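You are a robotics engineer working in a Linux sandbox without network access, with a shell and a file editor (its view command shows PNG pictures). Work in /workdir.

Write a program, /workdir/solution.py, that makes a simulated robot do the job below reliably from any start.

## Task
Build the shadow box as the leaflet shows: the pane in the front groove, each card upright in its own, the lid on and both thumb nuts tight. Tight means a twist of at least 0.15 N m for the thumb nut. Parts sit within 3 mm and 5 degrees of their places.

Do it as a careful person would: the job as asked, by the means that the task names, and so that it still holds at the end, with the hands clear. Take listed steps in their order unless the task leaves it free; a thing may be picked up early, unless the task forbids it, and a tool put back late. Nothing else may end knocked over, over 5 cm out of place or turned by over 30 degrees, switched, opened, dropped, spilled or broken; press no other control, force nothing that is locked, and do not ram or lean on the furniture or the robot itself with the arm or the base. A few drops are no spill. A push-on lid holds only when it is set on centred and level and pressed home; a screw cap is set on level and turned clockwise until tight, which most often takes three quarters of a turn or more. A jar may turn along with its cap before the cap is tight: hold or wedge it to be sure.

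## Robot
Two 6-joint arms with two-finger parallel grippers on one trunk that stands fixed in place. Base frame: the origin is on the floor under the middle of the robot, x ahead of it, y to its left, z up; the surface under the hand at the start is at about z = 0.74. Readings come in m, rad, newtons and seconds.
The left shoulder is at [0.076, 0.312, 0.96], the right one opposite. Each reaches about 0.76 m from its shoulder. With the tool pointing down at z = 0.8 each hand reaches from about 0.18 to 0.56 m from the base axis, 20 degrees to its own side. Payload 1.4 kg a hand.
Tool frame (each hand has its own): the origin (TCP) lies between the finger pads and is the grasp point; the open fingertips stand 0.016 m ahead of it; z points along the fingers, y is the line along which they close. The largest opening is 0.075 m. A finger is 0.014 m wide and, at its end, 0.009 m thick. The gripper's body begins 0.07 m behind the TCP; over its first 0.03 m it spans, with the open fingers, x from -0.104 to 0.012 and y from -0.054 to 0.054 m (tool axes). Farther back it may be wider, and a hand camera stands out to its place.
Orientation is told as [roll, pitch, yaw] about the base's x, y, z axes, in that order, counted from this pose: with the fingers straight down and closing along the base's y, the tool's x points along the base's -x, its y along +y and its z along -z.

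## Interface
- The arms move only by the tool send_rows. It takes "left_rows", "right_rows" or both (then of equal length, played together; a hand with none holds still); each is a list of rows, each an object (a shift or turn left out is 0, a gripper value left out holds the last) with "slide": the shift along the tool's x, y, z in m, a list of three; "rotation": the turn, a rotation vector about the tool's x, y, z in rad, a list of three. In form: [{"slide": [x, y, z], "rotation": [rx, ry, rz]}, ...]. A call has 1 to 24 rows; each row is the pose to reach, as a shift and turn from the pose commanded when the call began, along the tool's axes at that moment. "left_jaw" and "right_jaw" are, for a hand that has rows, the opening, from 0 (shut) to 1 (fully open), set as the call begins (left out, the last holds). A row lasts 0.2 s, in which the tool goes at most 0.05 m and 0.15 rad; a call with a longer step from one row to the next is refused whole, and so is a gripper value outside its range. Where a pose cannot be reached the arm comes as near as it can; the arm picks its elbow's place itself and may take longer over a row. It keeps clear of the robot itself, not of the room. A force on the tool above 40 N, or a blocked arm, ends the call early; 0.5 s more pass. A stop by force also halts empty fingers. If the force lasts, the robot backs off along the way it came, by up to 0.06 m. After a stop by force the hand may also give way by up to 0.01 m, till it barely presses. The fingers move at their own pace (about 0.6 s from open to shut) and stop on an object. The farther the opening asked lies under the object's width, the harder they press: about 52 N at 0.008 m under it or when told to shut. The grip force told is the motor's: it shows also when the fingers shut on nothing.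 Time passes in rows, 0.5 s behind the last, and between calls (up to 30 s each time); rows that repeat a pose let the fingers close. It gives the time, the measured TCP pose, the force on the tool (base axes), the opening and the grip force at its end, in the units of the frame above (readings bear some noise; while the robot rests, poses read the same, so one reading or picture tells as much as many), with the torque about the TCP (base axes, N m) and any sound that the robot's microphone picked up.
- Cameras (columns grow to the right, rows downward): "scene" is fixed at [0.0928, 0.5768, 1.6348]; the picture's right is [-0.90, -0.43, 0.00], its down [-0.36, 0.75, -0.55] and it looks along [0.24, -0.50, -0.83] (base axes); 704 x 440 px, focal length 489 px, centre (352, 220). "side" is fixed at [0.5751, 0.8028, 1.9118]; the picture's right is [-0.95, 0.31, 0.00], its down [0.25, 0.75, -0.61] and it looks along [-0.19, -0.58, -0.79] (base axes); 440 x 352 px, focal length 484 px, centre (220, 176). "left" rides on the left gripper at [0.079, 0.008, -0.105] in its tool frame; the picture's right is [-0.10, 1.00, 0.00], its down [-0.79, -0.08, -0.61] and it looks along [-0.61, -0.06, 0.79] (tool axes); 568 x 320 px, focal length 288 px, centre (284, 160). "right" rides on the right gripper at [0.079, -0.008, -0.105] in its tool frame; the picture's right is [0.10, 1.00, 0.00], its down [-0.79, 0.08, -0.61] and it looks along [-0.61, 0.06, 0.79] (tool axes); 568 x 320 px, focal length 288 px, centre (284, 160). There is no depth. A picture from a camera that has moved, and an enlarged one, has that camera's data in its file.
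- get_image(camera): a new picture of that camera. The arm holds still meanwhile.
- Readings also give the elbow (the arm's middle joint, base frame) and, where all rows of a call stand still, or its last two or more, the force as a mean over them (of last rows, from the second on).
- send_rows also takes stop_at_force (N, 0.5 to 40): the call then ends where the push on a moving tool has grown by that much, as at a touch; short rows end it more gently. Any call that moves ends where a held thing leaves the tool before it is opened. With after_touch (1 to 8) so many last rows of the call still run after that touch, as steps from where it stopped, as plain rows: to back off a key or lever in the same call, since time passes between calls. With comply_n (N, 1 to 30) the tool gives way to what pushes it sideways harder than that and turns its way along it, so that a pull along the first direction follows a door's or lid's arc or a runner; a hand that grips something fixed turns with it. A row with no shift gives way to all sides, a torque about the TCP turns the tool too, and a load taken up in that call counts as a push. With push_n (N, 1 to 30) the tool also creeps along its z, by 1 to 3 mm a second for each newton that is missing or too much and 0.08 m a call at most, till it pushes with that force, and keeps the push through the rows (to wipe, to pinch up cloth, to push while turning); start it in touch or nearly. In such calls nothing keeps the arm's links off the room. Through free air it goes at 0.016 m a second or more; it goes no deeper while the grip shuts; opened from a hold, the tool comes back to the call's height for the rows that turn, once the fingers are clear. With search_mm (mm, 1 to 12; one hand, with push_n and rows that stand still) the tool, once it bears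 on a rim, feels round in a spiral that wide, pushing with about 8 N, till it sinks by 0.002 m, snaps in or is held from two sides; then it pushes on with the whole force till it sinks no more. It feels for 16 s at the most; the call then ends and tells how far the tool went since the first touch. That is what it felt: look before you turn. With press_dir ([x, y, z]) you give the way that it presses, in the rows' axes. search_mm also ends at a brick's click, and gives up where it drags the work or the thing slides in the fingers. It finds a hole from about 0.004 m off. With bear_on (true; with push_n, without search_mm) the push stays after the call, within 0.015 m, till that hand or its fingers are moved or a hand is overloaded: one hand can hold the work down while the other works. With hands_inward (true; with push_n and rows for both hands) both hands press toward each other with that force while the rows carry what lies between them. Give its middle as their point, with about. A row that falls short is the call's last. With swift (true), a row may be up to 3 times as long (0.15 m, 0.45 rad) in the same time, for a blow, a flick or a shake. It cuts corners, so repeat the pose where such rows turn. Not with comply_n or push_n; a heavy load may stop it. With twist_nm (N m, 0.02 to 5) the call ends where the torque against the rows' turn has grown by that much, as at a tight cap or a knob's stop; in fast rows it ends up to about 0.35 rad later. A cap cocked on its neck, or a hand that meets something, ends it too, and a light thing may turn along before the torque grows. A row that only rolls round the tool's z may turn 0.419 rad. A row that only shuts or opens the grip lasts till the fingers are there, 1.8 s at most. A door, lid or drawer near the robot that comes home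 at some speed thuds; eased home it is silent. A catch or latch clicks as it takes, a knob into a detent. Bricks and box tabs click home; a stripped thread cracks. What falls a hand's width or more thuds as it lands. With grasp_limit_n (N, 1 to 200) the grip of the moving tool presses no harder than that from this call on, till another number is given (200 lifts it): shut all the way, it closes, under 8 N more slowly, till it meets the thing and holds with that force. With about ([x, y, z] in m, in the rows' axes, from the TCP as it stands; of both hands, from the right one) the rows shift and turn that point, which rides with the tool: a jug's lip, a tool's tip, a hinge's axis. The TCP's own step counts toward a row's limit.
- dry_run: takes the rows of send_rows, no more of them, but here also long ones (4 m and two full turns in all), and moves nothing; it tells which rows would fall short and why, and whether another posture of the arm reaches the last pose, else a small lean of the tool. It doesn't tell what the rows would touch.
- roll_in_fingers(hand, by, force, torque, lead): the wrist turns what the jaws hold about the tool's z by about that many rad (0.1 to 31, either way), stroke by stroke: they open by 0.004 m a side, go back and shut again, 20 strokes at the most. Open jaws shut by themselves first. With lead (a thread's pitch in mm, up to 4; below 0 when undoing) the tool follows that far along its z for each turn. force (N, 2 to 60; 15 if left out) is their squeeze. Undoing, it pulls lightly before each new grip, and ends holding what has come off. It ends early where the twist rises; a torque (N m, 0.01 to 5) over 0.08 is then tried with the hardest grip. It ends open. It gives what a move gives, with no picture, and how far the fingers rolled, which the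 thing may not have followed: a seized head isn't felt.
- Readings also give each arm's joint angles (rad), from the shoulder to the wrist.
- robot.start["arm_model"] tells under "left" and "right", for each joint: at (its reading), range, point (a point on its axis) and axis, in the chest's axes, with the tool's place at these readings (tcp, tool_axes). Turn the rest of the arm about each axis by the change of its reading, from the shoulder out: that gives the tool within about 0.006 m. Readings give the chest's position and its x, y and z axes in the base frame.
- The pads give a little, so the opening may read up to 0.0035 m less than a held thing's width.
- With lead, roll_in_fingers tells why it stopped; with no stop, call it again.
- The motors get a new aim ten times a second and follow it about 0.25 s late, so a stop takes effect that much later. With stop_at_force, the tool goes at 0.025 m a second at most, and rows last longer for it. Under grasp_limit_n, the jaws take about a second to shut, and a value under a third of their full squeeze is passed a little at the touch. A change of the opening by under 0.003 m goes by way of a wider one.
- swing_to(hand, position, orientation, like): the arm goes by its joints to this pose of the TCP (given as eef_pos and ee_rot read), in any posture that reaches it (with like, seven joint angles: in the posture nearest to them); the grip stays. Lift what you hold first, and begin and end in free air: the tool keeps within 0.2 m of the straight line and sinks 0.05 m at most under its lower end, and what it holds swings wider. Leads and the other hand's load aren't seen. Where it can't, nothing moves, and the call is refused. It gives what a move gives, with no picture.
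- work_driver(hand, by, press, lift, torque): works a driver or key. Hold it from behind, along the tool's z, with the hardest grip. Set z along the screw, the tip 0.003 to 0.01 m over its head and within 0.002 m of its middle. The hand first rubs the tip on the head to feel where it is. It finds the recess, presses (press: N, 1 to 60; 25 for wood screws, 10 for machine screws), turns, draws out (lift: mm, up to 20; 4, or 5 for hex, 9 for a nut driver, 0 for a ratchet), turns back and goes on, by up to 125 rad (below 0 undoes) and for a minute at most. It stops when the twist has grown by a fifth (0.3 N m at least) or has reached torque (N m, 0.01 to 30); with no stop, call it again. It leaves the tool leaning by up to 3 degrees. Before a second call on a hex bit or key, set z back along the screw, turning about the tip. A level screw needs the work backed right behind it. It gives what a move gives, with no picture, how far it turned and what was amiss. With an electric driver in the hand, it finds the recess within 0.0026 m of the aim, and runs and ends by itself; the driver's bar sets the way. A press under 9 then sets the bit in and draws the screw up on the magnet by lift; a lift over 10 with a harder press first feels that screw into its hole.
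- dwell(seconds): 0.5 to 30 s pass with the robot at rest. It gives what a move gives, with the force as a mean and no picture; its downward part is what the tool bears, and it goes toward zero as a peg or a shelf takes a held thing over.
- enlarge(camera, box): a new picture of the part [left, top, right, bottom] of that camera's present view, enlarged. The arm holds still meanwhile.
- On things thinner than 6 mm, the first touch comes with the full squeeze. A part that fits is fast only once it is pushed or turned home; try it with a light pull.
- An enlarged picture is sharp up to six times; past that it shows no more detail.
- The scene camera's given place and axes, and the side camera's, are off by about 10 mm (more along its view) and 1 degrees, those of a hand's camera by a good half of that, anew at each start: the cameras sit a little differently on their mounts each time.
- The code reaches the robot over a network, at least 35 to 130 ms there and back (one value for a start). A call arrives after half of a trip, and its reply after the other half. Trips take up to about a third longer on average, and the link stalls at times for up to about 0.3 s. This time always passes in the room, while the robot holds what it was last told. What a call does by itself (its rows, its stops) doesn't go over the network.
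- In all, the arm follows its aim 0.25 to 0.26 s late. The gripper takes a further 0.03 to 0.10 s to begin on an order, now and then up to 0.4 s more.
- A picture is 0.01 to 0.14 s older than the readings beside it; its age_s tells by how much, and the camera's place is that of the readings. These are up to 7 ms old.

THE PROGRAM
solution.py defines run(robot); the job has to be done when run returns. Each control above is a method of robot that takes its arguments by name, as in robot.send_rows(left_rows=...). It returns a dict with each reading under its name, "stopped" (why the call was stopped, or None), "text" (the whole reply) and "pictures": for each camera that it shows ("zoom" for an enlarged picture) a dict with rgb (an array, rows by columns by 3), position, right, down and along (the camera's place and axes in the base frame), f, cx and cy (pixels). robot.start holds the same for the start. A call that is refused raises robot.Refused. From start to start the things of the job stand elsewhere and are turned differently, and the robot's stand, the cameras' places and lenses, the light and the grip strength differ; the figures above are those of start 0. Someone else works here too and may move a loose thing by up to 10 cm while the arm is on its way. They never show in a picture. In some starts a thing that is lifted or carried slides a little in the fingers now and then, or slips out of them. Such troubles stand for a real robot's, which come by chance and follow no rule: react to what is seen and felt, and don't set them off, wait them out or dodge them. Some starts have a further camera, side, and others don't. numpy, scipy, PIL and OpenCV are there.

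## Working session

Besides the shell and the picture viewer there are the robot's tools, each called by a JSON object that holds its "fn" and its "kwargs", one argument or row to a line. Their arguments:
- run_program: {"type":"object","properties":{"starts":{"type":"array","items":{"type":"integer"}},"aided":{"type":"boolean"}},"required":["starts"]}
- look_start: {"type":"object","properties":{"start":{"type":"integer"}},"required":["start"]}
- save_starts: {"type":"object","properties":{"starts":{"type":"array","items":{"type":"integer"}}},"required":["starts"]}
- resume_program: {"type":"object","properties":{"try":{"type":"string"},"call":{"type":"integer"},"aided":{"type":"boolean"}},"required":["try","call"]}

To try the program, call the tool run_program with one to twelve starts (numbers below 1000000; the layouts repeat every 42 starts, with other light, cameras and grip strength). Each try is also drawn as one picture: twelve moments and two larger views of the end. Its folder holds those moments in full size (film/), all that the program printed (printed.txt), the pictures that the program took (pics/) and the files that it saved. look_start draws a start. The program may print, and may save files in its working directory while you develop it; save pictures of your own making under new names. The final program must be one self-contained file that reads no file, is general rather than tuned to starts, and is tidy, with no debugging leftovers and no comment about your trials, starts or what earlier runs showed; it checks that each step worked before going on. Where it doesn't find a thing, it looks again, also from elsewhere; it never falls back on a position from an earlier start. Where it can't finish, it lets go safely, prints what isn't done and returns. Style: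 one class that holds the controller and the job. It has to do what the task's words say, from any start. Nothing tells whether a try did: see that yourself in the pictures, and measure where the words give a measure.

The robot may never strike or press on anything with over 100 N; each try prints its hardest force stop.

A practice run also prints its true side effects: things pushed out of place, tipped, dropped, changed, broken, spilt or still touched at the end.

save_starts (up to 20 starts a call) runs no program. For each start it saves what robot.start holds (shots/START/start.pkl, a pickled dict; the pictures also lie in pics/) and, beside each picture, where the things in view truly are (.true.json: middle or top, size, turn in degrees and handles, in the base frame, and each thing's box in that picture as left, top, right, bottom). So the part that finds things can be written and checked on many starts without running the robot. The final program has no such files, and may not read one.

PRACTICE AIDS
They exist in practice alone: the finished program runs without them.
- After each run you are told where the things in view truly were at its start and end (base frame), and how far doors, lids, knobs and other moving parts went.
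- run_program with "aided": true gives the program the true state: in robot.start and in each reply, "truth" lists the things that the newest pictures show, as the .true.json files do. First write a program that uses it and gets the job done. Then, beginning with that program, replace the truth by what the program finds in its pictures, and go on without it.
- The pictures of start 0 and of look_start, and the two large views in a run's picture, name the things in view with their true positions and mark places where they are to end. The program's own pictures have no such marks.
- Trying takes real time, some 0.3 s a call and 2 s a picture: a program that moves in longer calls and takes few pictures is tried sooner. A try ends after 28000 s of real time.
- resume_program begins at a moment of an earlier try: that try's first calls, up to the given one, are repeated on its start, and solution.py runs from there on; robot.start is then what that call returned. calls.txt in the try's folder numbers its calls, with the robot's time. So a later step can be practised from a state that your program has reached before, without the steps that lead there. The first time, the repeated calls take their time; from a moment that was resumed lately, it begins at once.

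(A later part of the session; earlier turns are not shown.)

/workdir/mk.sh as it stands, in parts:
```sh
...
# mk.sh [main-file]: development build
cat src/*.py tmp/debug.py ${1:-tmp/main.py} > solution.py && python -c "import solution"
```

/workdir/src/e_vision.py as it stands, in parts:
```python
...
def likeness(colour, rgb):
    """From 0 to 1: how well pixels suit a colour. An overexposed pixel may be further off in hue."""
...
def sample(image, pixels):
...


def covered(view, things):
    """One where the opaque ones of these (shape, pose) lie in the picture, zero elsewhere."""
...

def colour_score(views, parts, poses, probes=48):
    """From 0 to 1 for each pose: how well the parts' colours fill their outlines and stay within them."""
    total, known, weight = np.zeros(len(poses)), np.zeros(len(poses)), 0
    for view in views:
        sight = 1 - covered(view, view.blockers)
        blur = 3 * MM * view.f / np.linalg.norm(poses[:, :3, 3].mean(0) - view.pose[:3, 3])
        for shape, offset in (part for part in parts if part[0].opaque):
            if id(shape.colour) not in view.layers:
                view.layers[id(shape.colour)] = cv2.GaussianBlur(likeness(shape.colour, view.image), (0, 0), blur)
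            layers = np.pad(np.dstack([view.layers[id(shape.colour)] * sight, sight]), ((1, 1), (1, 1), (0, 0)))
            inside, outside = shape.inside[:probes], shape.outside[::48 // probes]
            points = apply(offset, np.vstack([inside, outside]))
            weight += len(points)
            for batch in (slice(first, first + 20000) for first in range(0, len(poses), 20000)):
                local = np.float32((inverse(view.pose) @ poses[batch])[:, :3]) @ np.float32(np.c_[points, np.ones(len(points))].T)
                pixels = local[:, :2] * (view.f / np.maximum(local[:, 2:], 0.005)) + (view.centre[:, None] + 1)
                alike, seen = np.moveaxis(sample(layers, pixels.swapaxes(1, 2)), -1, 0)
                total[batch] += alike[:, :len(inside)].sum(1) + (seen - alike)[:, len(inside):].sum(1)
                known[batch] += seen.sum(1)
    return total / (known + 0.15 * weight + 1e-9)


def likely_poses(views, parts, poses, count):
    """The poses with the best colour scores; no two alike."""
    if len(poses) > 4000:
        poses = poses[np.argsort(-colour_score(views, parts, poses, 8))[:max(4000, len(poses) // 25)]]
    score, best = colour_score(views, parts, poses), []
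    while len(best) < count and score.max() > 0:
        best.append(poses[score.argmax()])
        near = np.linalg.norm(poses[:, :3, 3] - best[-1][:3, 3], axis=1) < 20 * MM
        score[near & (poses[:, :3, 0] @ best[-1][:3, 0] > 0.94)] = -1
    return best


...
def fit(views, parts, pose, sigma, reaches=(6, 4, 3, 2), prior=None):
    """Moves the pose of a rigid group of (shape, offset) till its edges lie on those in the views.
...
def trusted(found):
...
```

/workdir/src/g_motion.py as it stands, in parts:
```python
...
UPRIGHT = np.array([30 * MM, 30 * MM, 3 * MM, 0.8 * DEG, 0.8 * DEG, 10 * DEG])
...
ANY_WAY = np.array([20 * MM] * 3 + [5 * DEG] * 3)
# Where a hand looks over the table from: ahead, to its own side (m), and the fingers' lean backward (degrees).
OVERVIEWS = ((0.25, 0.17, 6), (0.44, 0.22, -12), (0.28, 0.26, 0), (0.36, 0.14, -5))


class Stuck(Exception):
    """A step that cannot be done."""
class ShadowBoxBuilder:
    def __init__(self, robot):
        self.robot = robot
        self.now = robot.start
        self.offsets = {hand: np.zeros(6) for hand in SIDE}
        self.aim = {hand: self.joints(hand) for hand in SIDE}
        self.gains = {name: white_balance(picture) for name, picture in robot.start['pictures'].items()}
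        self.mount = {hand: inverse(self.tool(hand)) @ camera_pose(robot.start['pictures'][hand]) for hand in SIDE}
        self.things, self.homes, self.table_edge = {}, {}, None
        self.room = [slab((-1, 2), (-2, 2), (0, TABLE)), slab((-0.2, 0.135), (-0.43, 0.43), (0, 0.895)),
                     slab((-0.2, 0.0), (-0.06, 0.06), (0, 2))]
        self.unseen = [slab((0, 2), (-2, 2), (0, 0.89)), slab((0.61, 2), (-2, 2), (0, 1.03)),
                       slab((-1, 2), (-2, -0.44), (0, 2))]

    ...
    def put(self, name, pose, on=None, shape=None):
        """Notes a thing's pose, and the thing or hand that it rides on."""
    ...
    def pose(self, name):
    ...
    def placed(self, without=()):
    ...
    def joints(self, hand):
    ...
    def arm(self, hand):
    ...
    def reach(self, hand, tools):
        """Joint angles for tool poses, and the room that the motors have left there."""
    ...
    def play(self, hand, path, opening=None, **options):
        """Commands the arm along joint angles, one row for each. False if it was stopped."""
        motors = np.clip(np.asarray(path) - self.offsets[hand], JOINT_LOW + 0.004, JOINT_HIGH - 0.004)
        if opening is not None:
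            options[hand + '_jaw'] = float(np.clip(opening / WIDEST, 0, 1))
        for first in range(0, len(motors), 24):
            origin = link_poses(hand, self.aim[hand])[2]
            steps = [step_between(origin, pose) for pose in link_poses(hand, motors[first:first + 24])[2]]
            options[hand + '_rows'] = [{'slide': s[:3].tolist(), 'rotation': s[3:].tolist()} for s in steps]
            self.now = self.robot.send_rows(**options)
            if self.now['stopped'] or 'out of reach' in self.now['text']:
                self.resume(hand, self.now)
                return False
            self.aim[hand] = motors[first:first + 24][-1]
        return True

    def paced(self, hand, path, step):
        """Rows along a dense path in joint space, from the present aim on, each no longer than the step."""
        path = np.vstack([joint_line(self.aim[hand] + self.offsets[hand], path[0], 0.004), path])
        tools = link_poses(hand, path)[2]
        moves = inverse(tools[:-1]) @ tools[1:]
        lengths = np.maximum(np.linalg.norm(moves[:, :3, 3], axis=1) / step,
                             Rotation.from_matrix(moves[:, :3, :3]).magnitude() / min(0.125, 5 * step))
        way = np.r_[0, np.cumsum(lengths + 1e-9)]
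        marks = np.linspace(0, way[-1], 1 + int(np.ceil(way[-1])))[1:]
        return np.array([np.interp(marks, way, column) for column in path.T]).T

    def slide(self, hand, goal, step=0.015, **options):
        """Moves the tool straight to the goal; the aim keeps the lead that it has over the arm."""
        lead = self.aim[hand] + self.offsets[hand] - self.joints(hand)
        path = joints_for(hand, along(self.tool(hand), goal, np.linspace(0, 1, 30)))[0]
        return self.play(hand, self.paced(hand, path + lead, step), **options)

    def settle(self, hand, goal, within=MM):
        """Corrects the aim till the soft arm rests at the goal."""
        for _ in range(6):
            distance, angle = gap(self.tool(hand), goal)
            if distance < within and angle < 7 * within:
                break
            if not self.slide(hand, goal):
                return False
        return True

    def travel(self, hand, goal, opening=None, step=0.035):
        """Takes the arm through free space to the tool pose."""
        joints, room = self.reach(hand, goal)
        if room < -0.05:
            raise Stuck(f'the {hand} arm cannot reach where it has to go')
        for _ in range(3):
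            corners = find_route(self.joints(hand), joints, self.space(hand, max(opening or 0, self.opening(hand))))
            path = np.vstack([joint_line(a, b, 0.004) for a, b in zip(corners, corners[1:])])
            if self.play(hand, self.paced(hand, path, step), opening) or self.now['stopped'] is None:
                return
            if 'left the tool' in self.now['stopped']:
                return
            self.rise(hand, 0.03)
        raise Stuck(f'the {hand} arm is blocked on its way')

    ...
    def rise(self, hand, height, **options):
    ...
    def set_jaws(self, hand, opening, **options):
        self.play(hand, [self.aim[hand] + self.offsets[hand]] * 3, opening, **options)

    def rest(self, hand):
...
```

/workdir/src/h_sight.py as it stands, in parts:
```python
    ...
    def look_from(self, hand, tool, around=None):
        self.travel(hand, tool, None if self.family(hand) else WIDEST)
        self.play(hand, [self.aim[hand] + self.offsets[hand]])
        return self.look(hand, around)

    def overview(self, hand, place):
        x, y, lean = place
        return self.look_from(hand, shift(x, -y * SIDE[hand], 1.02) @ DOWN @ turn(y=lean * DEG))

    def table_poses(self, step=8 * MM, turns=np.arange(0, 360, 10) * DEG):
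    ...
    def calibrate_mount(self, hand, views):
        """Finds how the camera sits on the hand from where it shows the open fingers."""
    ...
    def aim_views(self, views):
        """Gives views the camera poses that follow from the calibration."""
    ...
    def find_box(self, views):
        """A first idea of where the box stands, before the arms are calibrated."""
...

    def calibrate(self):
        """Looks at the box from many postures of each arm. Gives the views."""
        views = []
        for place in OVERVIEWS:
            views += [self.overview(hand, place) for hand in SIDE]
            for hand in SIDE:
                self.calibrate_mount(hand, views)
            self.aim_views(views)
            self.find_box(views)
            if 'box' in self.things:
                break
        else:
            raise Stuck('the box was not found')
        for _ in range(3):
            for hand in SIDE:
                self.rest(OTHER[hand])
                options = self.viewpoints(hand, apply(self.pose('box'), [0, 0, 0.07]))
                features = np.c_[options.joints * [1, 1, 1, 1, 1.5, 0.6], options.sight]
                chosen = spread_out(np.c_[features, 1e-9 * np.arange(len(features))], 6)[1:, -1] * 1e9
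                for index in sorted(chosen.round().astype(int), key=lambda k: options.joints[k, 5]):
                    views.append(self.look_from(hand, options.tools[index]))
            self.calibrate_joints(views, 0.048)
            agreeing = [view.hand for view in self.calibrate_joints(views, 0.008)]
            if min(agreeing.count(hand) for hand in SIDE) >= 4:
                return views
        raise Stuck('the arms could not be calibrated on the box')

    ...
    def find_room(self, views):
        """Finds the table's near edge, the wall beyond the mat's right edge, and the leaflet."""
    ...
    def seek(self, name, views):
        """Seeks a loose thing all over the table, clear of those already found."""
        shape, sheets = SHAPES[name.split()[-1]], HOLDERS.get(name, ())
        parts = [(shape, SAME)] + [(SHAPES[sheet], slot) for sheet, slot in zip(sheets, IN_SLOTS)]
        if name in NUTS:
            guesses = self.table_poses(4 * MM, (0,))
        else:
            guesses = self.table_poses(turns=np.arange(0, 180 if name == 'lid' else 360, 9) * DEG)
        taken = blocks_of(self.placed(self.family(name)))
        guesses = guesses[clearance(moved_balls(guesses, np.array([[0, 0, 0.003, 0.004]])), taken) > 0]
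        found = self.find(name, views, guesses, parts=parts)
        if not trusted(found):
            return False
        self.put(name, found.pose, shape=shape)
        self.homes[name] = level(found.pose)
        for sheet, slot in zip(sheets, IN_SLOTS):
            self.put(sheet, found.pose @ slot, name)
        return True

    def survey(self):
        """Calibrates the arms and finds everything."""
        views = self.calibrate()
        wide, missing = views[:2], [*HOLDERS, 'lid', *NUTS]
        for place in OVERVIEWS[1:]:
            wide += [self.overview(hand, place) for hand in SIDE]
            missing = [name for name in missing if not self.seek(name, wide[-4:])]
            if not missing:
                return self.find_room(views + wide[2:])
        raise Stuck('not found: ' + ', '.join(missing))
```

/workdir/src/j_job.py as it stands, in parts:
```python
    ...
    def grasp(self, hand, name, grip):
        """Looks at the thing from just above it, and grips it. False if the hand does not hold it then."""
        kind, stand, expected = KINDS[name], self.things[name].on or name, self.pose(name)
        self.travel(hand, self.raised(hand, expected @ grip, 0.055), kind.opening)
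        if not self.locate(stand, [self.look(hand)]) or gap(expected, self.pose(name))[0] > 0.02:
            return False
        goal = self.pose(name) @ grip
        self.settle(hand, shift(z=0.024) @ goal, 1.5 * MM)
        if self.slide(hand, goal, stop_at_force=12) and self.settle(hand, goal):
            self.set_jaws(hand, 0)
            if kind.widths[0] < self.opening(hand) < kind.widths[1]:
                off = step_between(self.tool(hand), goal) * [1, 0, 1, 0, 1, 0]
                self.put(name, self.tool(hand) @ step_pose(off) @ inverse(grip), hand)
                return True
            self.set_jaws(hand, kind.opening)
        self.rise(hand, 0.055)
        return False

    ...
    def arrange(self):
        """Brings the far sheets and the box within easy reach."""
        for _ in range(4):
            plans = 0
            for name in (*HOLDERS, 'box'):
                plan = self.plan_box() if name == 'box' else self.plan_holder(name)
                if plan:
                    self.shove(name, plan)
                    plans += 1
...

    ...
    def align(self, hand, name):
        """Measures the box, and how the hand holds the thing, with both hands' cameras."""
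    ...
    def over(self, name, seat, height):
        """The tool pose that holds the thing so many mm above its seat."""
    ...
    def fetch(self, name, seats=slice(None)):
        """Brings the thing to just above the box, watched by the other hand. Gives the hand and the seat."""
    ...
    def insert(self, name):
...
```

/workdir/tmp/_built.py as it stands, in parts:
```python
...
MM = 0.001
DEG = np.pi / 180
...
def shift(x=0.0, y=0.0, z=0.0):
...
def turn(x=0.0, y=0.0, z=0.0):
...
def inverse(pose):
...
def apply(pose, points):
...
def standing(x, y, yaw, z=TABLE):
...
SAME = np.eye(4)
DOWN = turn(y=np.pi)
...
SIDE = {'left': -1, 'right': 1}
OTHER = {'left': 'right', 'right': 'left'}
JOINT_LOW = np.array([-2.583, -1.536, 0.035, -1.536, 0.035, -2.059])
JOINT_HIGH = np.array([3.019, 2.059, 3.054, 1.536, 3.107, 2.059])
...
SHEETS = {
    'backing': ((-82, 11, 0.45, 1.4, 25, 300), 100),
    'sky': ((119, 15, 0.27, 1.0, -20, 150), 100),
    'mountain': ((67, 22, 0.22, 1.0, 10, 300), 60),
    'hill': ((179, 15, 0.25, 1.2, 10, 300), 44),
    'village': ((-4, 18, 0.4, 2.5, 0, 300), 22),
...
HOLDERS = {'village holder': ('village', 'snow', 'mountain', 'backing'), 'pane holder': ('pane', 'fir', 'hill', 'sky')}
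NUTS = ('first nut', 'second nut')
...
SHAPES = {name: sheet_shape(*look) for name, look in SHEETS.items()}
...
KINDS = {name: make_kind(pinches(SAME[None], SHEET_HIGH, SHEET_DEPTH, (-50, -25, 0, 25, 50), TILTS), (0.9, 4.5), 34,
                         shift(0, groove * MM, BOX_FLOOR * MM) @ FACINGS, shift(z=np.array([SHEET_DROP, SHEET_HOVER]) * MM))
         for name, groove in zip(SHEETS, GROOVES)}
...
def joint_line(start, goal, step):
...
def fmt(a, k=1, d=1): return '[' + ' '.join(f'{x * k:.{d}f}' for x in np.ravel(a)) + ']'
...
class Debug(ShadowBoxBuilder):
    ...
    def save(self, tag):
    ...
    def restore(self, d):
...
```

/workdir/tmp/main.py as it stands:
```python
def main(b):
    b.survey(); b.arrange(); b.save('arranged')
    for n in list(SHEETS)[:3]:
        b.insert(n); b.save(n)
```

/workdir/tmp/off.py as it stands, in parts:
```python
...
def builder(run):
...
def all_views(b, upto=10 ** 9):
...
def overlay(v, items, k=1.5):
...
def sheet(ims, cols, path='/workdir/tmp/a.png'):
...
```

```bash
cd /workdir && cut -c1-150 runs/012_start19/log.txt
```

```text
  1     3s     travel l [0.460 0.220 0.930] left [2.4 -1.5 -0.0] room 0.14 free 100 w 74.9
  1     3s travel pos [-2.4 1.5 0.0] aim [0.0 0.0 0.0] lead mrad [2 16 -28 13 -0 3] F [-3.5 -0.1 -1.2]
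  2     4s hold pos [-2.2 0.7 -0.3] aim [0.0 0.0 0.0] lead mrad [0 14 -26 13 -0 3] F [-1.1 0.8 0.0]
  3     4s hold pos [-2.2 0.7 -0.3] aim [0.0 0.0 0.0] lead mrad [0 14 -26 13 -0 3] F [-0.9 0.0 -1.0]
  4     5s hold pos [-2.2 0.7 -0.3] aim [0.0 0.0 0.0] lead mrad [0 14 -26 13 -0 3] F [-1.2 0.3 0.8]
  5     8s   ! dwell None | 
  5     8s dwell pos [-2.2 0.7 -0.3] aim [0.0 0.0 0.0] lead mrad [0 14 -26 13 -0 3] F [-1.7 -0.9 -0.2]
  6     8s (0, 0, -1)   pos [-1.4 0.5 -1.0] aim [0.0 0.0 -1.0] lead mrad [0 10 -17 9 -0 3] F [-3.7 1.0 -1.3]
  7     9s (0, 0, -1)   pos [-1.1 1.3 -2.0] aim [-0.0 0.0 -2.0] lead mrad [2 7 -12 4 -0 3] F [-3.1 0.6 -0.2]
  8    10s (0, 0, -1)   pos [-0.7 0.4 -2.9] aim [0.0 0.0 -3.0] lead mrad [0 4 -7 3 -0 3] F [-0.4 0.1 1.1]
  9    11s (0, 0, 1)    pos [-0.2 1.2 -1.6] aim [-0.0 0.0 -2.0] lead mrad [2 7 -10 6 -0 3] F [-3.1 0.0 -1.2]
 10    12s (0, 0, 1)    pos [0.2 0.3 -1.3] aim [0.0 0.0 -1.0] lead mrad [0 5 -9 9 -0 3] F [-4.8 0.6 -1.8]
 11    12s (0, 0, 1)    pos [0.2 0.3 -0.8] aim [0.0 0.0 0.0] lead mrad [0 5 -12 11 -0 3] F [-3.6 0.9 -1.5]
 12    13s (0, 0, 1)    pos [1.2 0.1 1.8] aim [-0.0 0.0 1.0] lead mrad [0 3 -0 5 -0 3] F [1.8 -1.3 0.9]
 13    14s (0, 0, 0)    pos [0.8 0.1 1.4] aim [-0.0 0.0 1.0] lead mrad [0 3 -2 5 -0 3] F [-0.4 0.9 0.6]
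 14    15s (2, 0, 0)    pos [2.4 0.7 1.4] aim [2.0 0.0 1.0] lead mrad [1 7 -9 9 -0 2] F [-4.2 1.0 0.2]
 15    15s (2, 0, 0)    pos [4.6 -0.5 0.4] aim [4.0 0.0 1.0] lead mrad [-1 4 -9 10 -0 2] F [-5.4 0.7 -0.7]
 16    16s (-2, 0, 0)   pos [2.7 -0.2 -0.7] aim [2.0 0.0 1.0] lead mrad [-1 -5 2 2 -0 2] F [3.5 -0.8 -0.1]
 17    17s (-2, 0, 0)   pos [-0.3 -0.5 -0.7] aim [-0.0 0.0 1.0] lead mrad [-2 -4 -0 0 -0 3] F [2.6 -0.8 0.6]
 18    18s (-2, 0, 0)   pos [-2.1 0.7 -1.6] aim [-2.0 0.0 1.0] lead mrad [1 -5 -3 2 -0 4] F [3.7 0.0 0.5]
 19    18s (0, 0, 0)    pos [-2.1 0.7 -1.6] aim [-2.0 0.0 1.0] lead mrad [1 -5 -3 2 -0 4] F [3.1 -1.2 0.9]
 20    19s (0, 1.5, 0)  pos [-2.7 1.7 -0.9] aim [-2.0 1.5 1.0] lead mrad [-0 -2 -4 1 -0 3] F [-0.5 -0.5 -0.9]
 21    20s (0, 1.5, 0)  pos [-2.2 2.8 -0.8] aim [-2.0 3.0 1.0] lead mrad [-1 -3 -3 2 -0 -1] F [3.2 -0.5 0.8]
 22    21s (0, -1.5, 0) pos [-2.2 1.9 -1.0] aim [-2.0 1.5 1.0] lead mrad [1 -2 -4 3 -0 1] F [-1.0 0.6 -2.2]
 23    22s (0, -1.5, 0) pos [-0.9 1.3 0.3] aim [-2.0 0.0 1.0] lead mrad [3 -1 -1 4 -0 4] F [-1.4 0.4 -0.5]
 24    22s (0, -1.5, 0) pos [-0.2 -0.5 1.0] aim [-2.0 -1.5 1.0] lead mrad [2 -1 4 3 -0 7] F [-4.3 1.3 -0.6]
 25    24s     travel l [0.250 0.290 1.000] left [-0.7 1.7 1.2] room 0.13 free 100 w 74.9
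 26    26s     travel r [0.330 -0.100 0.950] left [1.9 -1.0 -0.1] room 0.26 free 100 w 74.9
 26    26s travel pos [-1.9 1.0 0.1] aim [-0.0 0.0 -0.0] lead mrad [-4 6 -8 5 4 2] F [-2.5 -1.3 -0.7]
 27    26s hold pos [-1.9 0.9 0.1] aim [-0.0 0.0 -0.0] lead mrad [-4 6 -8 5 4 3] F [-1.5 -1.8 -0.9]
 28    27s hold pos [-1.9 0.9 0.1] aim [-0.0 0.0 -0.0] lead mrad [-4 6 -8 5 4 3] F [-1.9 -2.5 -0.9]
 29    28s hold pos [-1.9 0.9 0.1] aim [-0.0 0.0 -0.0] lead mrad [-4 6 -8 5 4 3] F [-2.4 -2.0 -0.2]
 30    30s   ! dwell None | 
 30    30s dwell pos [-1.9 1.0 0.1] aim [-0.0 0.0 -0.0] lead mrad [-4 6 -8 5 4 2] F [-0.6 -1.2 -0.3]
 31    31s (0, 0, -1)   pos [-1.9 1.0 -0.5] aim [0.0 0.0 -1.0] lead mrad [-4 4 -5 1 4 2] F [-0.1 -0.9 0.6]
 32    32s (0, 0, -1)   pos [-1.5 1.2 -0.6] aim [0.0 0.0 -2.0] lead mrad [-4 5 -1 -1 4 2] F [-0.4 -0.1 0.0]
 33    33s (0, 0, -1)   pos [-2.2 0.8 -2.5] aim [-0.0 -0.0 -3.0] lead mrad [-4 5 -5 0 4 2] F [2.1 -0.8 0.9]
 34    34s (0, 0, 1)    pos [-2.0 0.9 -2.6] aim [0.0 0.0 -2.0] lead mrad [-4 4 -8 4 4 2] F [-0.7 -1.2 -0.4]
 35    34s (0, 0, 1)    pos [-1.2 1.5 -1.8] aim [0.0 0.0 -1.0] lead mrad [-4 3 -8 8 4 2] F [-1.7 -0.6 -1.4]
 36    35s (0, 0, 1)    pos [-0.3 1.2 -1.1] aim [-0.0 0.0 -0.0] lead mrad [-2 3 -8 11 4 2] F [-2.4 -0.6 0.8]
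 37    36s (0, 0, 1)    pos [-0.7 1.8 -0.1] aim [0.0 -0.0 1.0] lead mrad [-4 3 -8 11 4 2] F [-0.9 -0.7 -1.2]
 38    37s (0, 0, 0)    pos [-0.7 1.8 -0.1] aim [0.0 -0.0 1.0] lead mrad [-4 3 -8 11 4 2] F [-0.9 -0.5 -1.4]
 39    37s (2, 0, 0)    pos [1.6 1.6 0.1] aim [2.0 0.0 1.0] lead mrad [-3 4 -8 11 4 -1] F [-2.1 -1.9 -0.5]
 40    38s (2, 0, 0)    pos [4.1 1.2 1.2] aim [4.0 -0.0 1.0] lead mrad [-1 6 -6 9 4 -3] F [0.9 0.5 0.9]
 41    39s (-2, 0, 0)   pos [2.1 1.1 1.1] aim [2.0 0.0 1.0] lead mrad [-1 1 -0 3 4 -1] F [0.1 -0.1 -0.6]
 42    40s (-2, 0, 0)   pos [0.8 1.1 0.6] aim [0.0 -0.0 1.0] lead mrad [0 -4 4 2 4 2] F [2.1 0.7 0.5]
 43    40s (-2, 0, 0)   pos [-0.8 0.9 1.8] aim [-2.0 0.0 1.0] lead mrad [1 -4 8 -2 4 5] F [2.4 1.0 -0.4]
 44    41s (0, 0, 0)    pos [-0.8 0.9 1.8] aim [-2.0 0.0 1.0] lead mrad [1 -4 8 -2 4 5] F [1.2 0.6 0.1]
 45    42s (0, 1.5, 0)  pos [-1.2 1.5 1.8] aim [-2.0 1.5 1.0] lead mrad [2 -0 4 -1 4 6] F [1.3 0.8 -0.4]
 46    43s (0, 1.5, 0)  pos [-2.6 3.7 1.2] aim [-2.0 3.0 1.0] lead mrad [-1 1 -1 0 4 3] F [-1.4 -1.7 -0.6]
 47    44s (0, -1.5, 0) pos [-2.2 1.5 0.9] aim [-2.0 1.5 1.0] lead mrad [1 -0 -0 -1 4 1] F [1.5 2.0 0.2]
 48    44s (0, -1.5, 0) pos [-2.2 1.1 1.0] aim [-2.0 0.0 1.0] lead mrad [-1 -3 3 -2 4 -2] F [1.8 2.3 0.1]
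 49    45s (0, -1.5, 0) pos [-1.9 -0.3 0.6] aim [-2.0 -1.5 1.0] lead mrad [-0 -6 6 -3 4 -5] F [0.7 1.3 0.7]
 50    47s     travel r [0.250 -0.290 1.000] left [-2.0 0.6 -0.6] room 0.13 free 100 w 74.9
 50    47s end real 57s cpu 3s
```

```bash
cd /workdir && python - <<'EOF'
def sub(path, a, b, n=1):
    s = open(path).read(); assert a in s, (path, a); open(path, 'w').write(s.replace(a, b, n))
sub('src/g_motion.py', "        self.aim = {hand: self.joints(hand) for hand in SIDE}\n", "        self.aim = {hand: self.joints(hand) for hand in SIDE}\n        self.sag = {hand: np.zeros(6) for hand in SIDE}\n")
sub('src/g_motion.py', '''        """Commands the arm along joint angles, one row for each. False if it was stopped."""
        motors = np.clip(np.asarray(path) - self.offsets[hand], JOINT_LOW + 0.004, JOINT_HIGH - 0.004)
''', '''        """Commands the arm along motor angles, one row for each. False if it was stopped."""
        motors = np.clip(path, JOINT_LOW + 0.004, JOINT_HIGH - 0.004)
''')
sub('src/g_motion.py', '''            self.aim[hand] = motors[first:first + 24][-1]
        return True
''', '''            self.aim[hand] = motors[first:first + 24][-1]
        self.sag[hand] += 0.35 * (self.aim[hand] + self.offsets[hand] - self.joints(hand) - self.sag[hand])
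        return True
''')
sub('src/g_motion.py', '''        """Rows along a dense path in joint space, from the present aim on, each no longer than the step."""
        path = np.vstack([joint_line(self.aim[hand] + self.offsets[hand], path[0], 0.004), path])
''', '''        """Motor angles that take the soft arm along a dense path in joint space, in rows no longer than the step."""
        path = path - self.offsets[hand] + self.sag[hand]
        path += np.linspace(1, 0, len(path))[:, None] ** 2 * (self.aim[hand] - path[0])
''')
sub('src/g_motion.py', '''        """Moves the tool straight to the goal; the aim keeps the lead that it has over the arm."""
        lead = self.aim[hand] + self.offsets[hand] - self.joints(hand)
''', '''        """Moves the tool straight to the goal."""
''')
sub('src/g_motion.py', "self.paced(hand, path + lead, step)", "self.paced(hand, path, step)")
sub('src/g_motion.py', "def settle(self, hand, goal, within=MM):", "def settle(self, hand, goal, within=1.5 * MM):")
sub('src/g_motion.py', "for _ in range(6):\n            distance", "for _ in range(4):\n            distance")
sub('src/g_motion.py', "[self.aim[hand] + self.offsets[hand]] * 3, opening", "[self.aim[hand]] * 3, opening")
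sub('src/h_sight.py', "        self.play(hand, [self.aim[hand] + self.offsets[hand]])\n", "        self.play(hand, [self.aim[hand]])\n")
sub('src/j_job.py', "[self.aim[hand] + self.offsets[hand]]", "[self.aim[hand]]")
sub('src/j_job.py', "shift(z=0.024) @ goal, 1.5 * MM)", "shift(z=0.024) @ goal, 4 * MM)")
sub('src/j_job.py', "and self.settle(hand, goal):", "and self.settle(hand, goal, 2 * MM):")
sub('src/e_vision.py', "(known + 0.15 * weight + 1e-9)", "(known + 0.3 * weight / len(views) + 1e-9)")
EOF
cat > tmp/o8.py <<'EOF'
exec(open('/workdir/tmp/off.py').read())
os.chdir('/tmp')
ims=[]
for s in (16,19):
    b=builder(f'/workdir/runs/010_start{s}'); k=min(b.replay.states); views=all_views(b,k); b.restore(b.replay.states[k]); b.sag={}; b.aim_views(views)
    for n in NUTS: b.things.pop(n)
    print([t['centre'] for t in b.robot.start['truth'] if t['name']=='thumb nut'])
    for vs in (views, views[:2]+views[-2:]):
        for v in vs: v.blockers=v.arms+b.placed()
        parts=[(SHAPES['nut'],SAME)]; t=time.process_time()
        for p in likely_poses(vs,parts,b.table_poses(4*MM,(0,)),5):
            f=fit(vs,parts,p,UPRIGHT,(6,4,3,2)); print(fmt(p[:2,3],1,3),colour_score(vs,parts,p[None]),f'{f.share:.2f} {f.count:.0f}')
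        print(time.process_time()-t)
    ims+=[overlay(v,[],1) for v in views[:2]+views[-2:]]
sheet(ims,2)
EOF
python tmp/o8.py
```

```text
[[0.231, -0.211, 0.747], [0.21, -0.331, 0.747]]
[0.240 -0.004] [0.8213] 0.00 0
[0.240 0.060] [0.7723] 0.00 0
[0.332 0.128] [0.7719] 0.00 0
[0.340 0.196] [0.768] 0.00 0
[0.352 -0.040] [0.7643] 0.00 0
6.147965234000001
[0.636 0.036] [0.6879] 0.00 0
[0.312 0.048] [0.6435] 0.00 0
[0.344 0.196] [0.6283] 0.00 0
[0.624 -0.028] [0.6126] 0.00 0
[0.248 0.140] [0.6083] 0.00 0
1.814011926000001
[[0.349, -0.209, 0.747], [0.329, -0.299, 0.747]]
[0.280 0.020] [0.8482] 0.00 0
[0.644 -0.024] [0.8004] 0.00 0
[0.560 0.212] [0.7929] 0.00 0
[0.284 -0.132] [0.7908] 0.00 0
[0.352 -0.200] [0.7805] 0.41 51
5.6468288189999996
[0.644 -0.024] [0.6802] 0.00 0
[0.260 0.140] [0.6457] 0.00 0
[0.332 -0.292] [0.6405] 0.49 21
[0.348 -0.200] [0.6369] 0.51 22
[0.564 0.212] [0.6064] 0.00 0
1.5224489569999982
```

View /workdir/tmp/a.png

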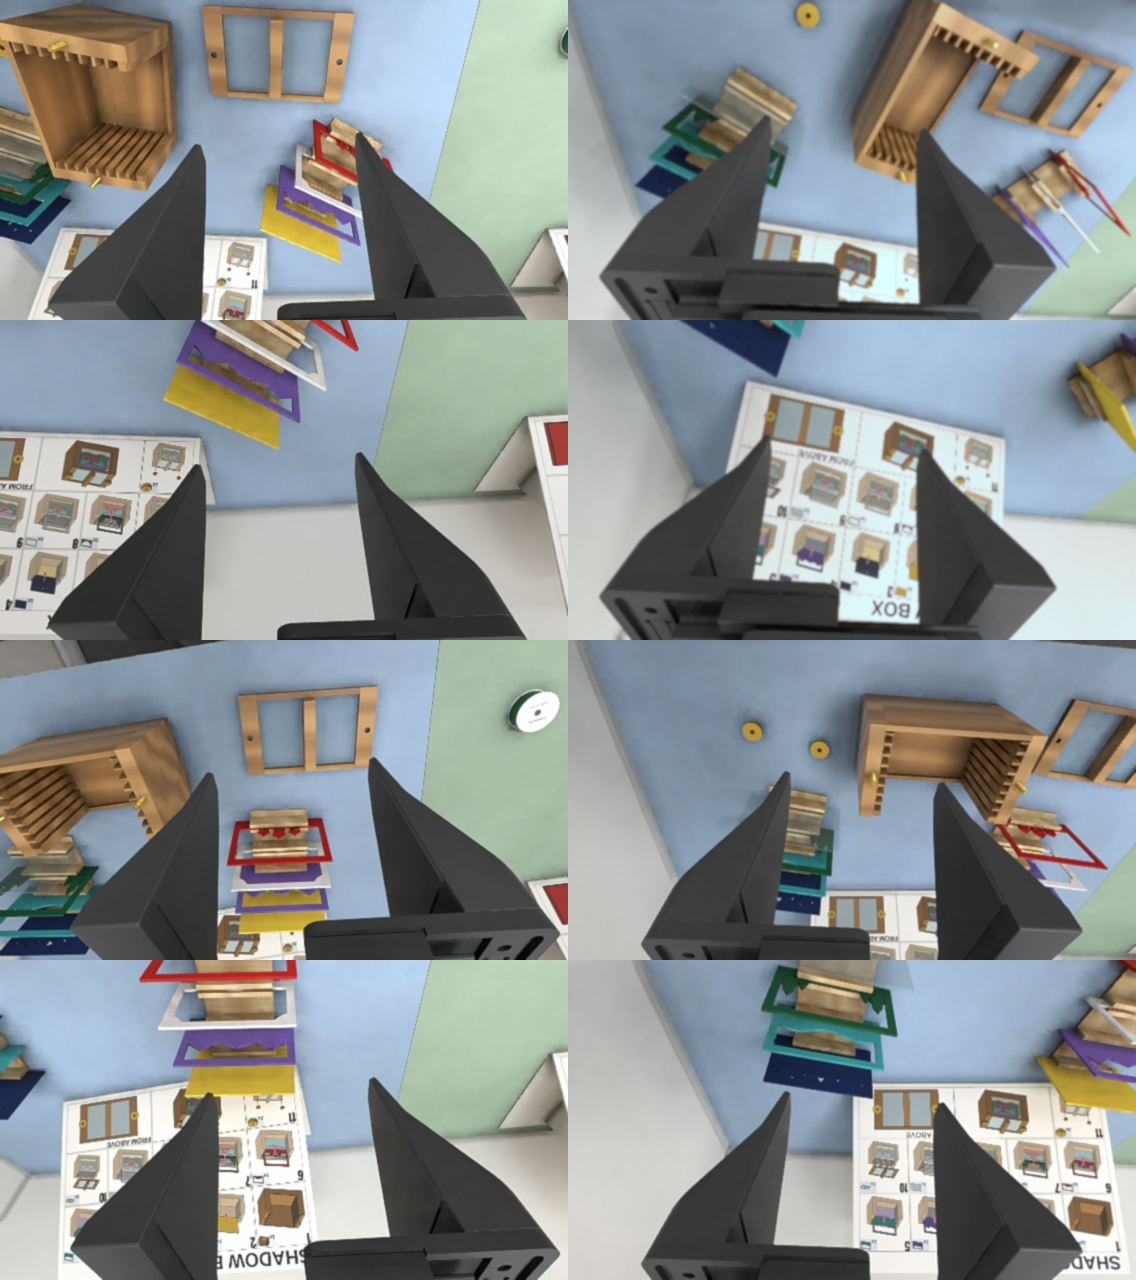

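```bash
cd /workdir && python - <<'EOF'
def sub(path, a, b, n=1):
    s = open(path).read(); assert a in s, (path, a); open(path, 'w').write(s.replace(a, b, n))
s=open('src/e_vision.py').read()
i,j=s.index('def colour_score'),s.index('def likely_poses')
s=s[:i]+'''def colour_score(views, parts, poses, probes=48):
    """From 0 to 1 for each pose: how well the parts' colours fill their outlines and stay within them."""
    parts = [part for part in parts if part[0].opaque]
    within, around = np.zeros((2, len(poses), 2))
    for view in views:
        sight = 1 - covered(view, view.blockers)
        blur = 3 * MM * view.f / np.linalg.norm(poses[:, :3, 3].mean(0) - view.pose[:3, 3])
        cameras = np.float32((inverse(view.pose) @ poses)[:, :3])
        for shape, offset in parts:
            if shape.colour not in view.layers:
                view.layers[shape.colour] = cv2.GaussianBlur(likeness(shape.colour, view.image), (0, 0), blur)
            layers = np.pad(np.dstack([view.layers[shape.colour] * sight, sight]), ((1, 1), (1, 1), (0, 0)))
            points = apply(offset, np.vstack([shape.inside[:probes], shape.outside[::48 // probes]]))
            for batch in (slice(first, first + 20000) for first in range(0, len(poses), 20000)):
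                local = cameras[batch] @ np.float32(np.c_[points, np.ones(len(points))].T)
                pixels = local[:, :2] * (view.f / np.maximum(local[:, 2:], 0.005)) + np.float32(view.centre[:, None] + 1)
                found = sample(layers, pixels.swapaxes(1, 2))
                within[batch] += found[:, :probes].sum(1)
                around[batch] += found[:, probes:].sum(1)
    return within[:, 0] / (within[:, 1] + 0.4 * probes * len(parts) + 1e-9) * (1 - around[:, 0] / (around[:, 1] + 1))


'''+s[j:]
open('src/e_vision.py','w').write(s)
sub('src/g_motion.py', '''# Where a hand looks over the table from: ahead, to its own side (m), and the fingers' lean backward (degrees).
OVERVIEWS = ((0.25, 0.17, 6), (0.44, 0.22, -12), (0.28, 0.26, 0), (0.36, 0.14, -5))
''', '''# Where a hand looks over the table from: ahead, to its own side (m), its lean backward and its turn inward (degrees).
OVERVIEWS = ((0.2, 0.2, 7, 0), (0.36, 0.2, -3, 0), (0.28, 0.3, 0, 70), (0.3, 0.12, 0, -60), (0.2, 0.1, 3, 0))
''')
sub('src/h_sight.py', '''        x, y, lean = place
        return self.look_from(hand, shift(x, -y * SIDE[hand], 1.02) @ DOWN @ turn(y=lean * DEG))
''', '''        x, y, lean, inward = place
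        return self.look_from(hand, standing(x, -y * SIDE[hand], inward * DEG * SIDE[hand], 1.0) @ DOWN @ turn(y=lean * DEG))
''')
s=open('src/h_sight.py').read()
i,j=s.index('    def calibrate(self)'),s.index("        for _ in range(3):\n            for hand in SIDE:\n                self.rest(OTHER")
s=s[:i]+'''    def calibrate(self):
        """Looks at the box from many postures of each arm. Gives the views."""
        views = [self.overview(hand, OVERVIEWS[0]) for hand in SIDE]
        for place in OVERVIEWS[1:]:
            views += [self.overview(hand, place) for hand in SIDE]
            for hand in SIDE:
                self.calibrate_mount(hand, views)
            self.aim_views(views)
            self.find_box(views)
            if 'box' in self.things:
                break
        else:
            raise Stuck('the box was not found')
'''+s[j:]
i=s.index('    def survey(self)')
s=s[:i]+'''    def survey(self):
        """Calibrates the arms and finds everything."""
        views, missing = self.calibrate(), [*HOLDERS, 'lid', *NUTS]
        fresh = views[:4]
        for place in (*OVERVIEWS[2:], None):
            missing = [name for name in missing if not self.seek(name, views if name in NUTS else fresh)]
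            if not missing:
                return self.find_room(views)
            if place:
                views += [self.overview(hand, place) for hand in SIDE]
                fresh += views[-2:]
        raise Stuck('not found: ' + ', '.join(missing))
'''
s=s.replace("        if not trusted(found):\n            return False\n        self.put(name, found.pose, shape=shape)", "        if not trusted(found) or colour_score(views, parts, found.pose[None])[0] < 0.2:\n            return False\n        self.put(name, found.pose, shape=shape)")
open('src/h_sight.py','w').write(s)
open('src/j_job.py','a').write('''
    def put_lid_on(self):
        hand, seat = self.fetch('lid')
        for height in (22, 21, 0):
            self.align(hand, 'lid')
            goal = self.over('lid', seat, height)
            self.slide(hand, goal, 0.005, stop_at_force=12)
            if height:
                self.settle(hand, goal, MM)
        self.align(hand, 'lid')
        self.set_jaws(hand, KINDS['lid'].opening)
        self.put('lid', self.pose('box') @ seat, 'box')
        self.rise(hand, 0.06)

    def hover_nut(self, name):
        taken = [self.things[nut].offset[0, 3] for nut in NUTS if self.things[nut].on == 'box']
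        free = np.array([all(seat[0, 3] * x < 0 for x in taken) for seat in KINDS[name].seats])
        hand, seat = self.fetch(name, free)
        for height in (17, 15):
            self.align(hand, name)
            goal = self.over(name, seat, height)
            self.slide(hand, goal, 0.005, stop_at_force=12)
            self.settle(hand, goal, MM)
        self.align(hand, name)
        return hand, seat
''')
open('tmp/main.py','w').write('''def main(b):
    b.survey(); b.arrange(); b.save('arranged')
    for n in SHEETS:
        b.insert(n); b.save(n)
    b.put_lid_on(); b.save('lid')
    b.hover_nut(NUTS[0]); b.save('nut')
''')
EOF
python tmp/o8.py; cat > tmp/o9.py <<'EOF'
exec(open('/workdir/tmp/off.py').read())
b=builder('/workdir/runs/010_start16')
for h in SIDE:
  for x,y,l,w in OVERVIEWS: print(b.reach(h,standing(x, -y * SIDE[h], w * DEG * SIDE[h], 1.0) @ DOWN @ turn(y=l * DEG)))
EOF
python tmp/o9.py; ./mk.sh
```

```text
[[0.231, -0.211, 0.747], [0.21, -0.331, 0.747]]
[0.232 -0.220] [0.4813] 0.36 70
[0.208 -0.340] [0.3682] 0.24 34
[0.220 -0.324] [0.1235] 0.04 5
[0.244 -0.204] [0.12] 0.05 10
[0.232 -0.240] [0.1156] 0.06 12
6.272709396000001
[0.232 -0.220] [0.4769] 0.65 27
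[0.216 -0.208] [0.1118] 0.05 1
[0.248 -0.208] [0.0982] 0.09 4
[0.248 -0.232] [0.097] 0.06 3
[0.512 0.092] [0.0935] 0.32 19
1.6347306160000006
[[0.349, -0.209, 0.747], [0.329, -0.299, 0.747]]
[0.352 -0.200] [0.6294] 0.41 51
[0.336 -0.292] [0.5875] 0.35 74
[0.324 -0.276] [0.1585] 0.11 25
[0.336 -0.312] [0.1279] 0.04 8
[0.332 -0.200] [0.1212] 0.08 11
6.293668196999999
[0.332 -0.292] [0.4952] 0.49 21
[0.348 -0.200] [0.4891] 0.51 22
[0.368 -0.200] [0.1171] 0.04 2
[0.656 0.168] [0.1097] 0.79 9
[0.612 0.116] [0.1031] 0.77 8
1.7059799160000004
(array([ 0.4559, -0.1395,  1.9036,  1.4873,  1.5171,  0.4529]), np.float64(0.048702953112437886))
(array([0.2899, 0.2904, 1.404 , 1.397 , 1.5858, 0.2895]), np.float64(0.13898861909861604))
(array([ 0.1741, -0.125 ,  1.8631,  1.4035,  1.5708, -1.0476]), np.float64(0.13252362897757664))
(array([0.4964, 0.0999, 1.6412, 1.4005, 1.5708, 1.5436]), np.float64(0.13547733538579387))
(array([0.8041, 0.0323, 1.7237, 1.4219, 1.5331, 0.8034]), np.float64(0.11406634580879005))
(array([ 0.4559, -0.1395,  1.9036,  1.4873,  1.5171,  0.4529]), np.float64(0.048702953112437886))
(array([0.2899, 0.2904, 1.404 , 1.397 , 1.5858, 0.2895]), np.float64(0.13898861909861604))
(array([ 0.1741, -0.125 ,  1.8631,  1.4035,  1.5708, -1.0476]), np.float64(0.13252362897757664))
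(array([0.4964, 0.0999, 1.6412, 1.4005, 1.5708, 1.5436]), np.float64(0.13547733538579387))
(array([0.8041, 0.0323, 1.7237, 1.4219, 1.5331, 0.8034]), np.float64(0.11406634580879005))
```

```bash
cd /workdir; ls; wc -l src/*.py tmp/debug.py tmp/main.py tmp/off.py; cat mk.sh; cat src/a_head.py src/b_arm.py
```

```text
mk.sh
pics
runs
shots
solution.py
src
start0
tmp
   94 src/a_head.py
   45 src/b_arm.py
   96 src/c_shapes.py
  106 src/d_parts.py
   36 src/d_zgrips.py
  190 src/e_vision.py
   66 src/f_space.py
  172 src/g_motion.py
  223 src/h_sight.py
   91 src/i_plan.py
  160 src/j_job.py
   93 tmp/debug.py
    6 tmp/main.py
   51 tmp/off.py
 1429 total
#!/bin/bash
# mk.sh [main-file]: development build
cat src/*.py tmp/debug.py ${1:-tmp/main.py} > solution.py && python -c "import solution"
"""Builds the shadow box: eight sheets from back to front, the lid, two thumb nuts.

Things are found by fitting the edges of their known shapes to the pictures: roughly in
the fixed camera, then closely in the hand cameras, relative to the fingers.
"""
import itertools
from types import SimpleNamespace

import cv2
import numpy as np
from scipy.optimize import least_squares, linear_sum_assignment
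from scipy.sparse.csgraph import dijkstra
from scipy.spatial import ConvexHull
from scipy.spatial.transform import Rotation

MM = 0.001
DEG = np.pi / 180
TABLE = 0.74


# ---------------------------------------------------------------- poses (4 x 4 matrices)

def shift(x=0.0, y=0.0, z=0.0):
    offset = np.stack(np.broadcast_arrays(x, y, z), -1)
    pose = np.tile(np.eye(4), offset.shape[:-1] + (1, 1))
    pose[..., :3, 3] = offset
    return pose


def turn(x=0.0, y=0.0, z=0.0):
    vector = np.stack(np.broadcast_arrays(x, y, z), -1)
    pose = np.tile(np.eye(4), vector.shape[:-1] + (1, 1))
    pose[..., :3, :3] = Rotation.from_rotvec(vector.reshape(-1, 3)).as_matrix().reshape(vector.shape + (3,))
    return pose


def inverse(pose):
    back = pose.copy()
    back[..., :3, :3] = np.swapaxes(pose[..., :3, :3], -1, -2)
    back[..., :3, 3:] = -back[..., :3, :3] @ pose[..., :3, 3:]
    return back


def apply(pose, points):
    moved = np.asarray(points) @ np.swapaxes(pose[..., :3, :3], -1, -2)
    return moved + (pose[..., None, :3, 3] if pose.ndim > 2 else pose[:3, 3])


def step_pose(step):
    return shift(*step[:3]) @ turn(*step[3:])


def step_between(a, b):
    """Shift and rotation vector that lead from pose a to pose b, in a's axes."""
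    rel = inverse(a) @ b
    return np.r_[rel[:3, 3], Rotation.from_matrix(rel[:3, :3]).as_rotvec()]


def along(a, b, shares):
    """Poses on the straight way from a to b."""
    step = np.multiply.outer(step_between(a, b), shares)
    return a @ shift(*step[:3]) @ turn(*step[3:])


def gap(a, b):
    step = step_between(a, b)
    return np.linalg.norm(step[:3]), np.linalg.norm(step[3:])


def standing(x, y, yaw, z=TABLE):
    return shift(x, y, z) @ turn(z=yaw)


def yaw_of(pose):
    return np.arctan2(pose[..., 1, 0], pose[..., 0, 0])


def level(pose):
    return standing(pose[0, 3], pose[1, 3], yaw_of(pose))


def wrap(angle, period=2 * np.pi):
    return (angle + period / 2) % period - period / 2


def grid(*axes):
    return np.stack(np.meshgrid(*axes, indexing='ij'), -1).reshape(-1, len(axes))


SAME = np.eye(4)
DOWN = turn(y=np.pi)
FACINGS = turn(z=np.array([0, np.pi]))


# ---------------------------------------------------------------- the arms

SIDE = {'left': -1, 'right': 1}
OTHER = {'left': 'right', 'right': 'left'}
JOINT_LOW = np.array([-2.583, -1.536, 0.035, -1.536, 0.035, -2.059])
JOINT_HIGH = np.array([3.019, 2.059, 3.054, 1.536, 3.107, 2.059])
UPPER_ARM, FOREARM, WRIST_LINK = 0.264, np.hypot(0.06, 0.245), 0.074
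FOREARM_BEND = np.arctan2(0.06, 0.245)
WRIST_TO_TCP = shift(0.044, 0, 0.1663)
CAMERA_POINT = np.array([0.079, 0, -0.105, 1])


def shoulder(hand):
    return shift(0.06, -0.3 * SIDE[hand], 0.96)


def link_poses(hand, joints):
    """Poses of the forearm (at the elbow), the wrist link and the tool."""
    q, side = np.moveaxis(np.asarray(joints), -1, 0), SIDE[hand]
    elbow = shoulder(hand) @ turn(z=side * q[0]) @ shift(0.02) @ turn(y=q[1]) @ shift(z=UPPER_ARM) @ turn(y=q[2])
    wrist = elbow @ shift(-0.06, 0, 0.245) @ turn(y=q[3])
    tool = wrist @ shift(z=WRIST_LINK) @ turn(x=side * (q[4] - np.pi / 2)) @ turn(z=side * q[5]) @ WRIST_TO_TCP
    return elbow, wrist, tool


def joints_for(hand, tool):
    """Joint angles for tool poses, and how far (0.1 m counts 1) the arm is from full stretch or its own column."""
    side, rows = SIDE[hand], np.moveaxis(tool[..., :3, :], -2, 0)
    x, y, z = (row @ inverse(WRIST_TO_TCP)[:, 3] - at for row, at in zip(rows, shoulder(hand)[:3, 3]))
    bearing = np.arctan2(y, x)
    cos, sin = np.cos(bearing)[..., None], np.sin(bearing)[..., None]
    outward, across = cos * rows[0] + sin * rows[1], cos * rows[1] - sin * rows[0]
    pitch = np.arctan2(outward[..., 2], rows[2][..., 2]) % (2 * np.pi)
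    swing = np.arcsin(np.clip(-across[..., 2], -1, 1))
    roll = np.arctan2(across[..., 0], across[..., 1])
    out, up = np.hypot(x, y) - 0.02 - WRIST_LINK * np.sin(pitch), z - WRIST_LINK * np.cos(pitch)
    span = np.hypot(out, up)
    bend = np.arccos(np.clip((span ** 2 - UPPER_ARM ** 2 - FOREARM ** 2) / (2 * UPPER_ARM * FOREARM), -1, 1))
    lift = np.arctan2(out, up) - np.arctan2(FOREARM * np.sin(bend), UPPER_ARM + FOREARM * np.cos(bend))
    bend = bend + FOREARM_BEND
    joints = np.stack([side * bearing, lift, bend, pitch - lift - bend, np.pi / 2 + side * swing, side * roll], -1)
    off_column = np.hypot(*(row @ CAMERA_POINT - at for row, at in zip(rows[:2], shoulder(hand)[:2, 3]))) - 0.075
    return joints, 10 * np.minimum(UPPER_ARM + FOREARM - span, off_column)
```

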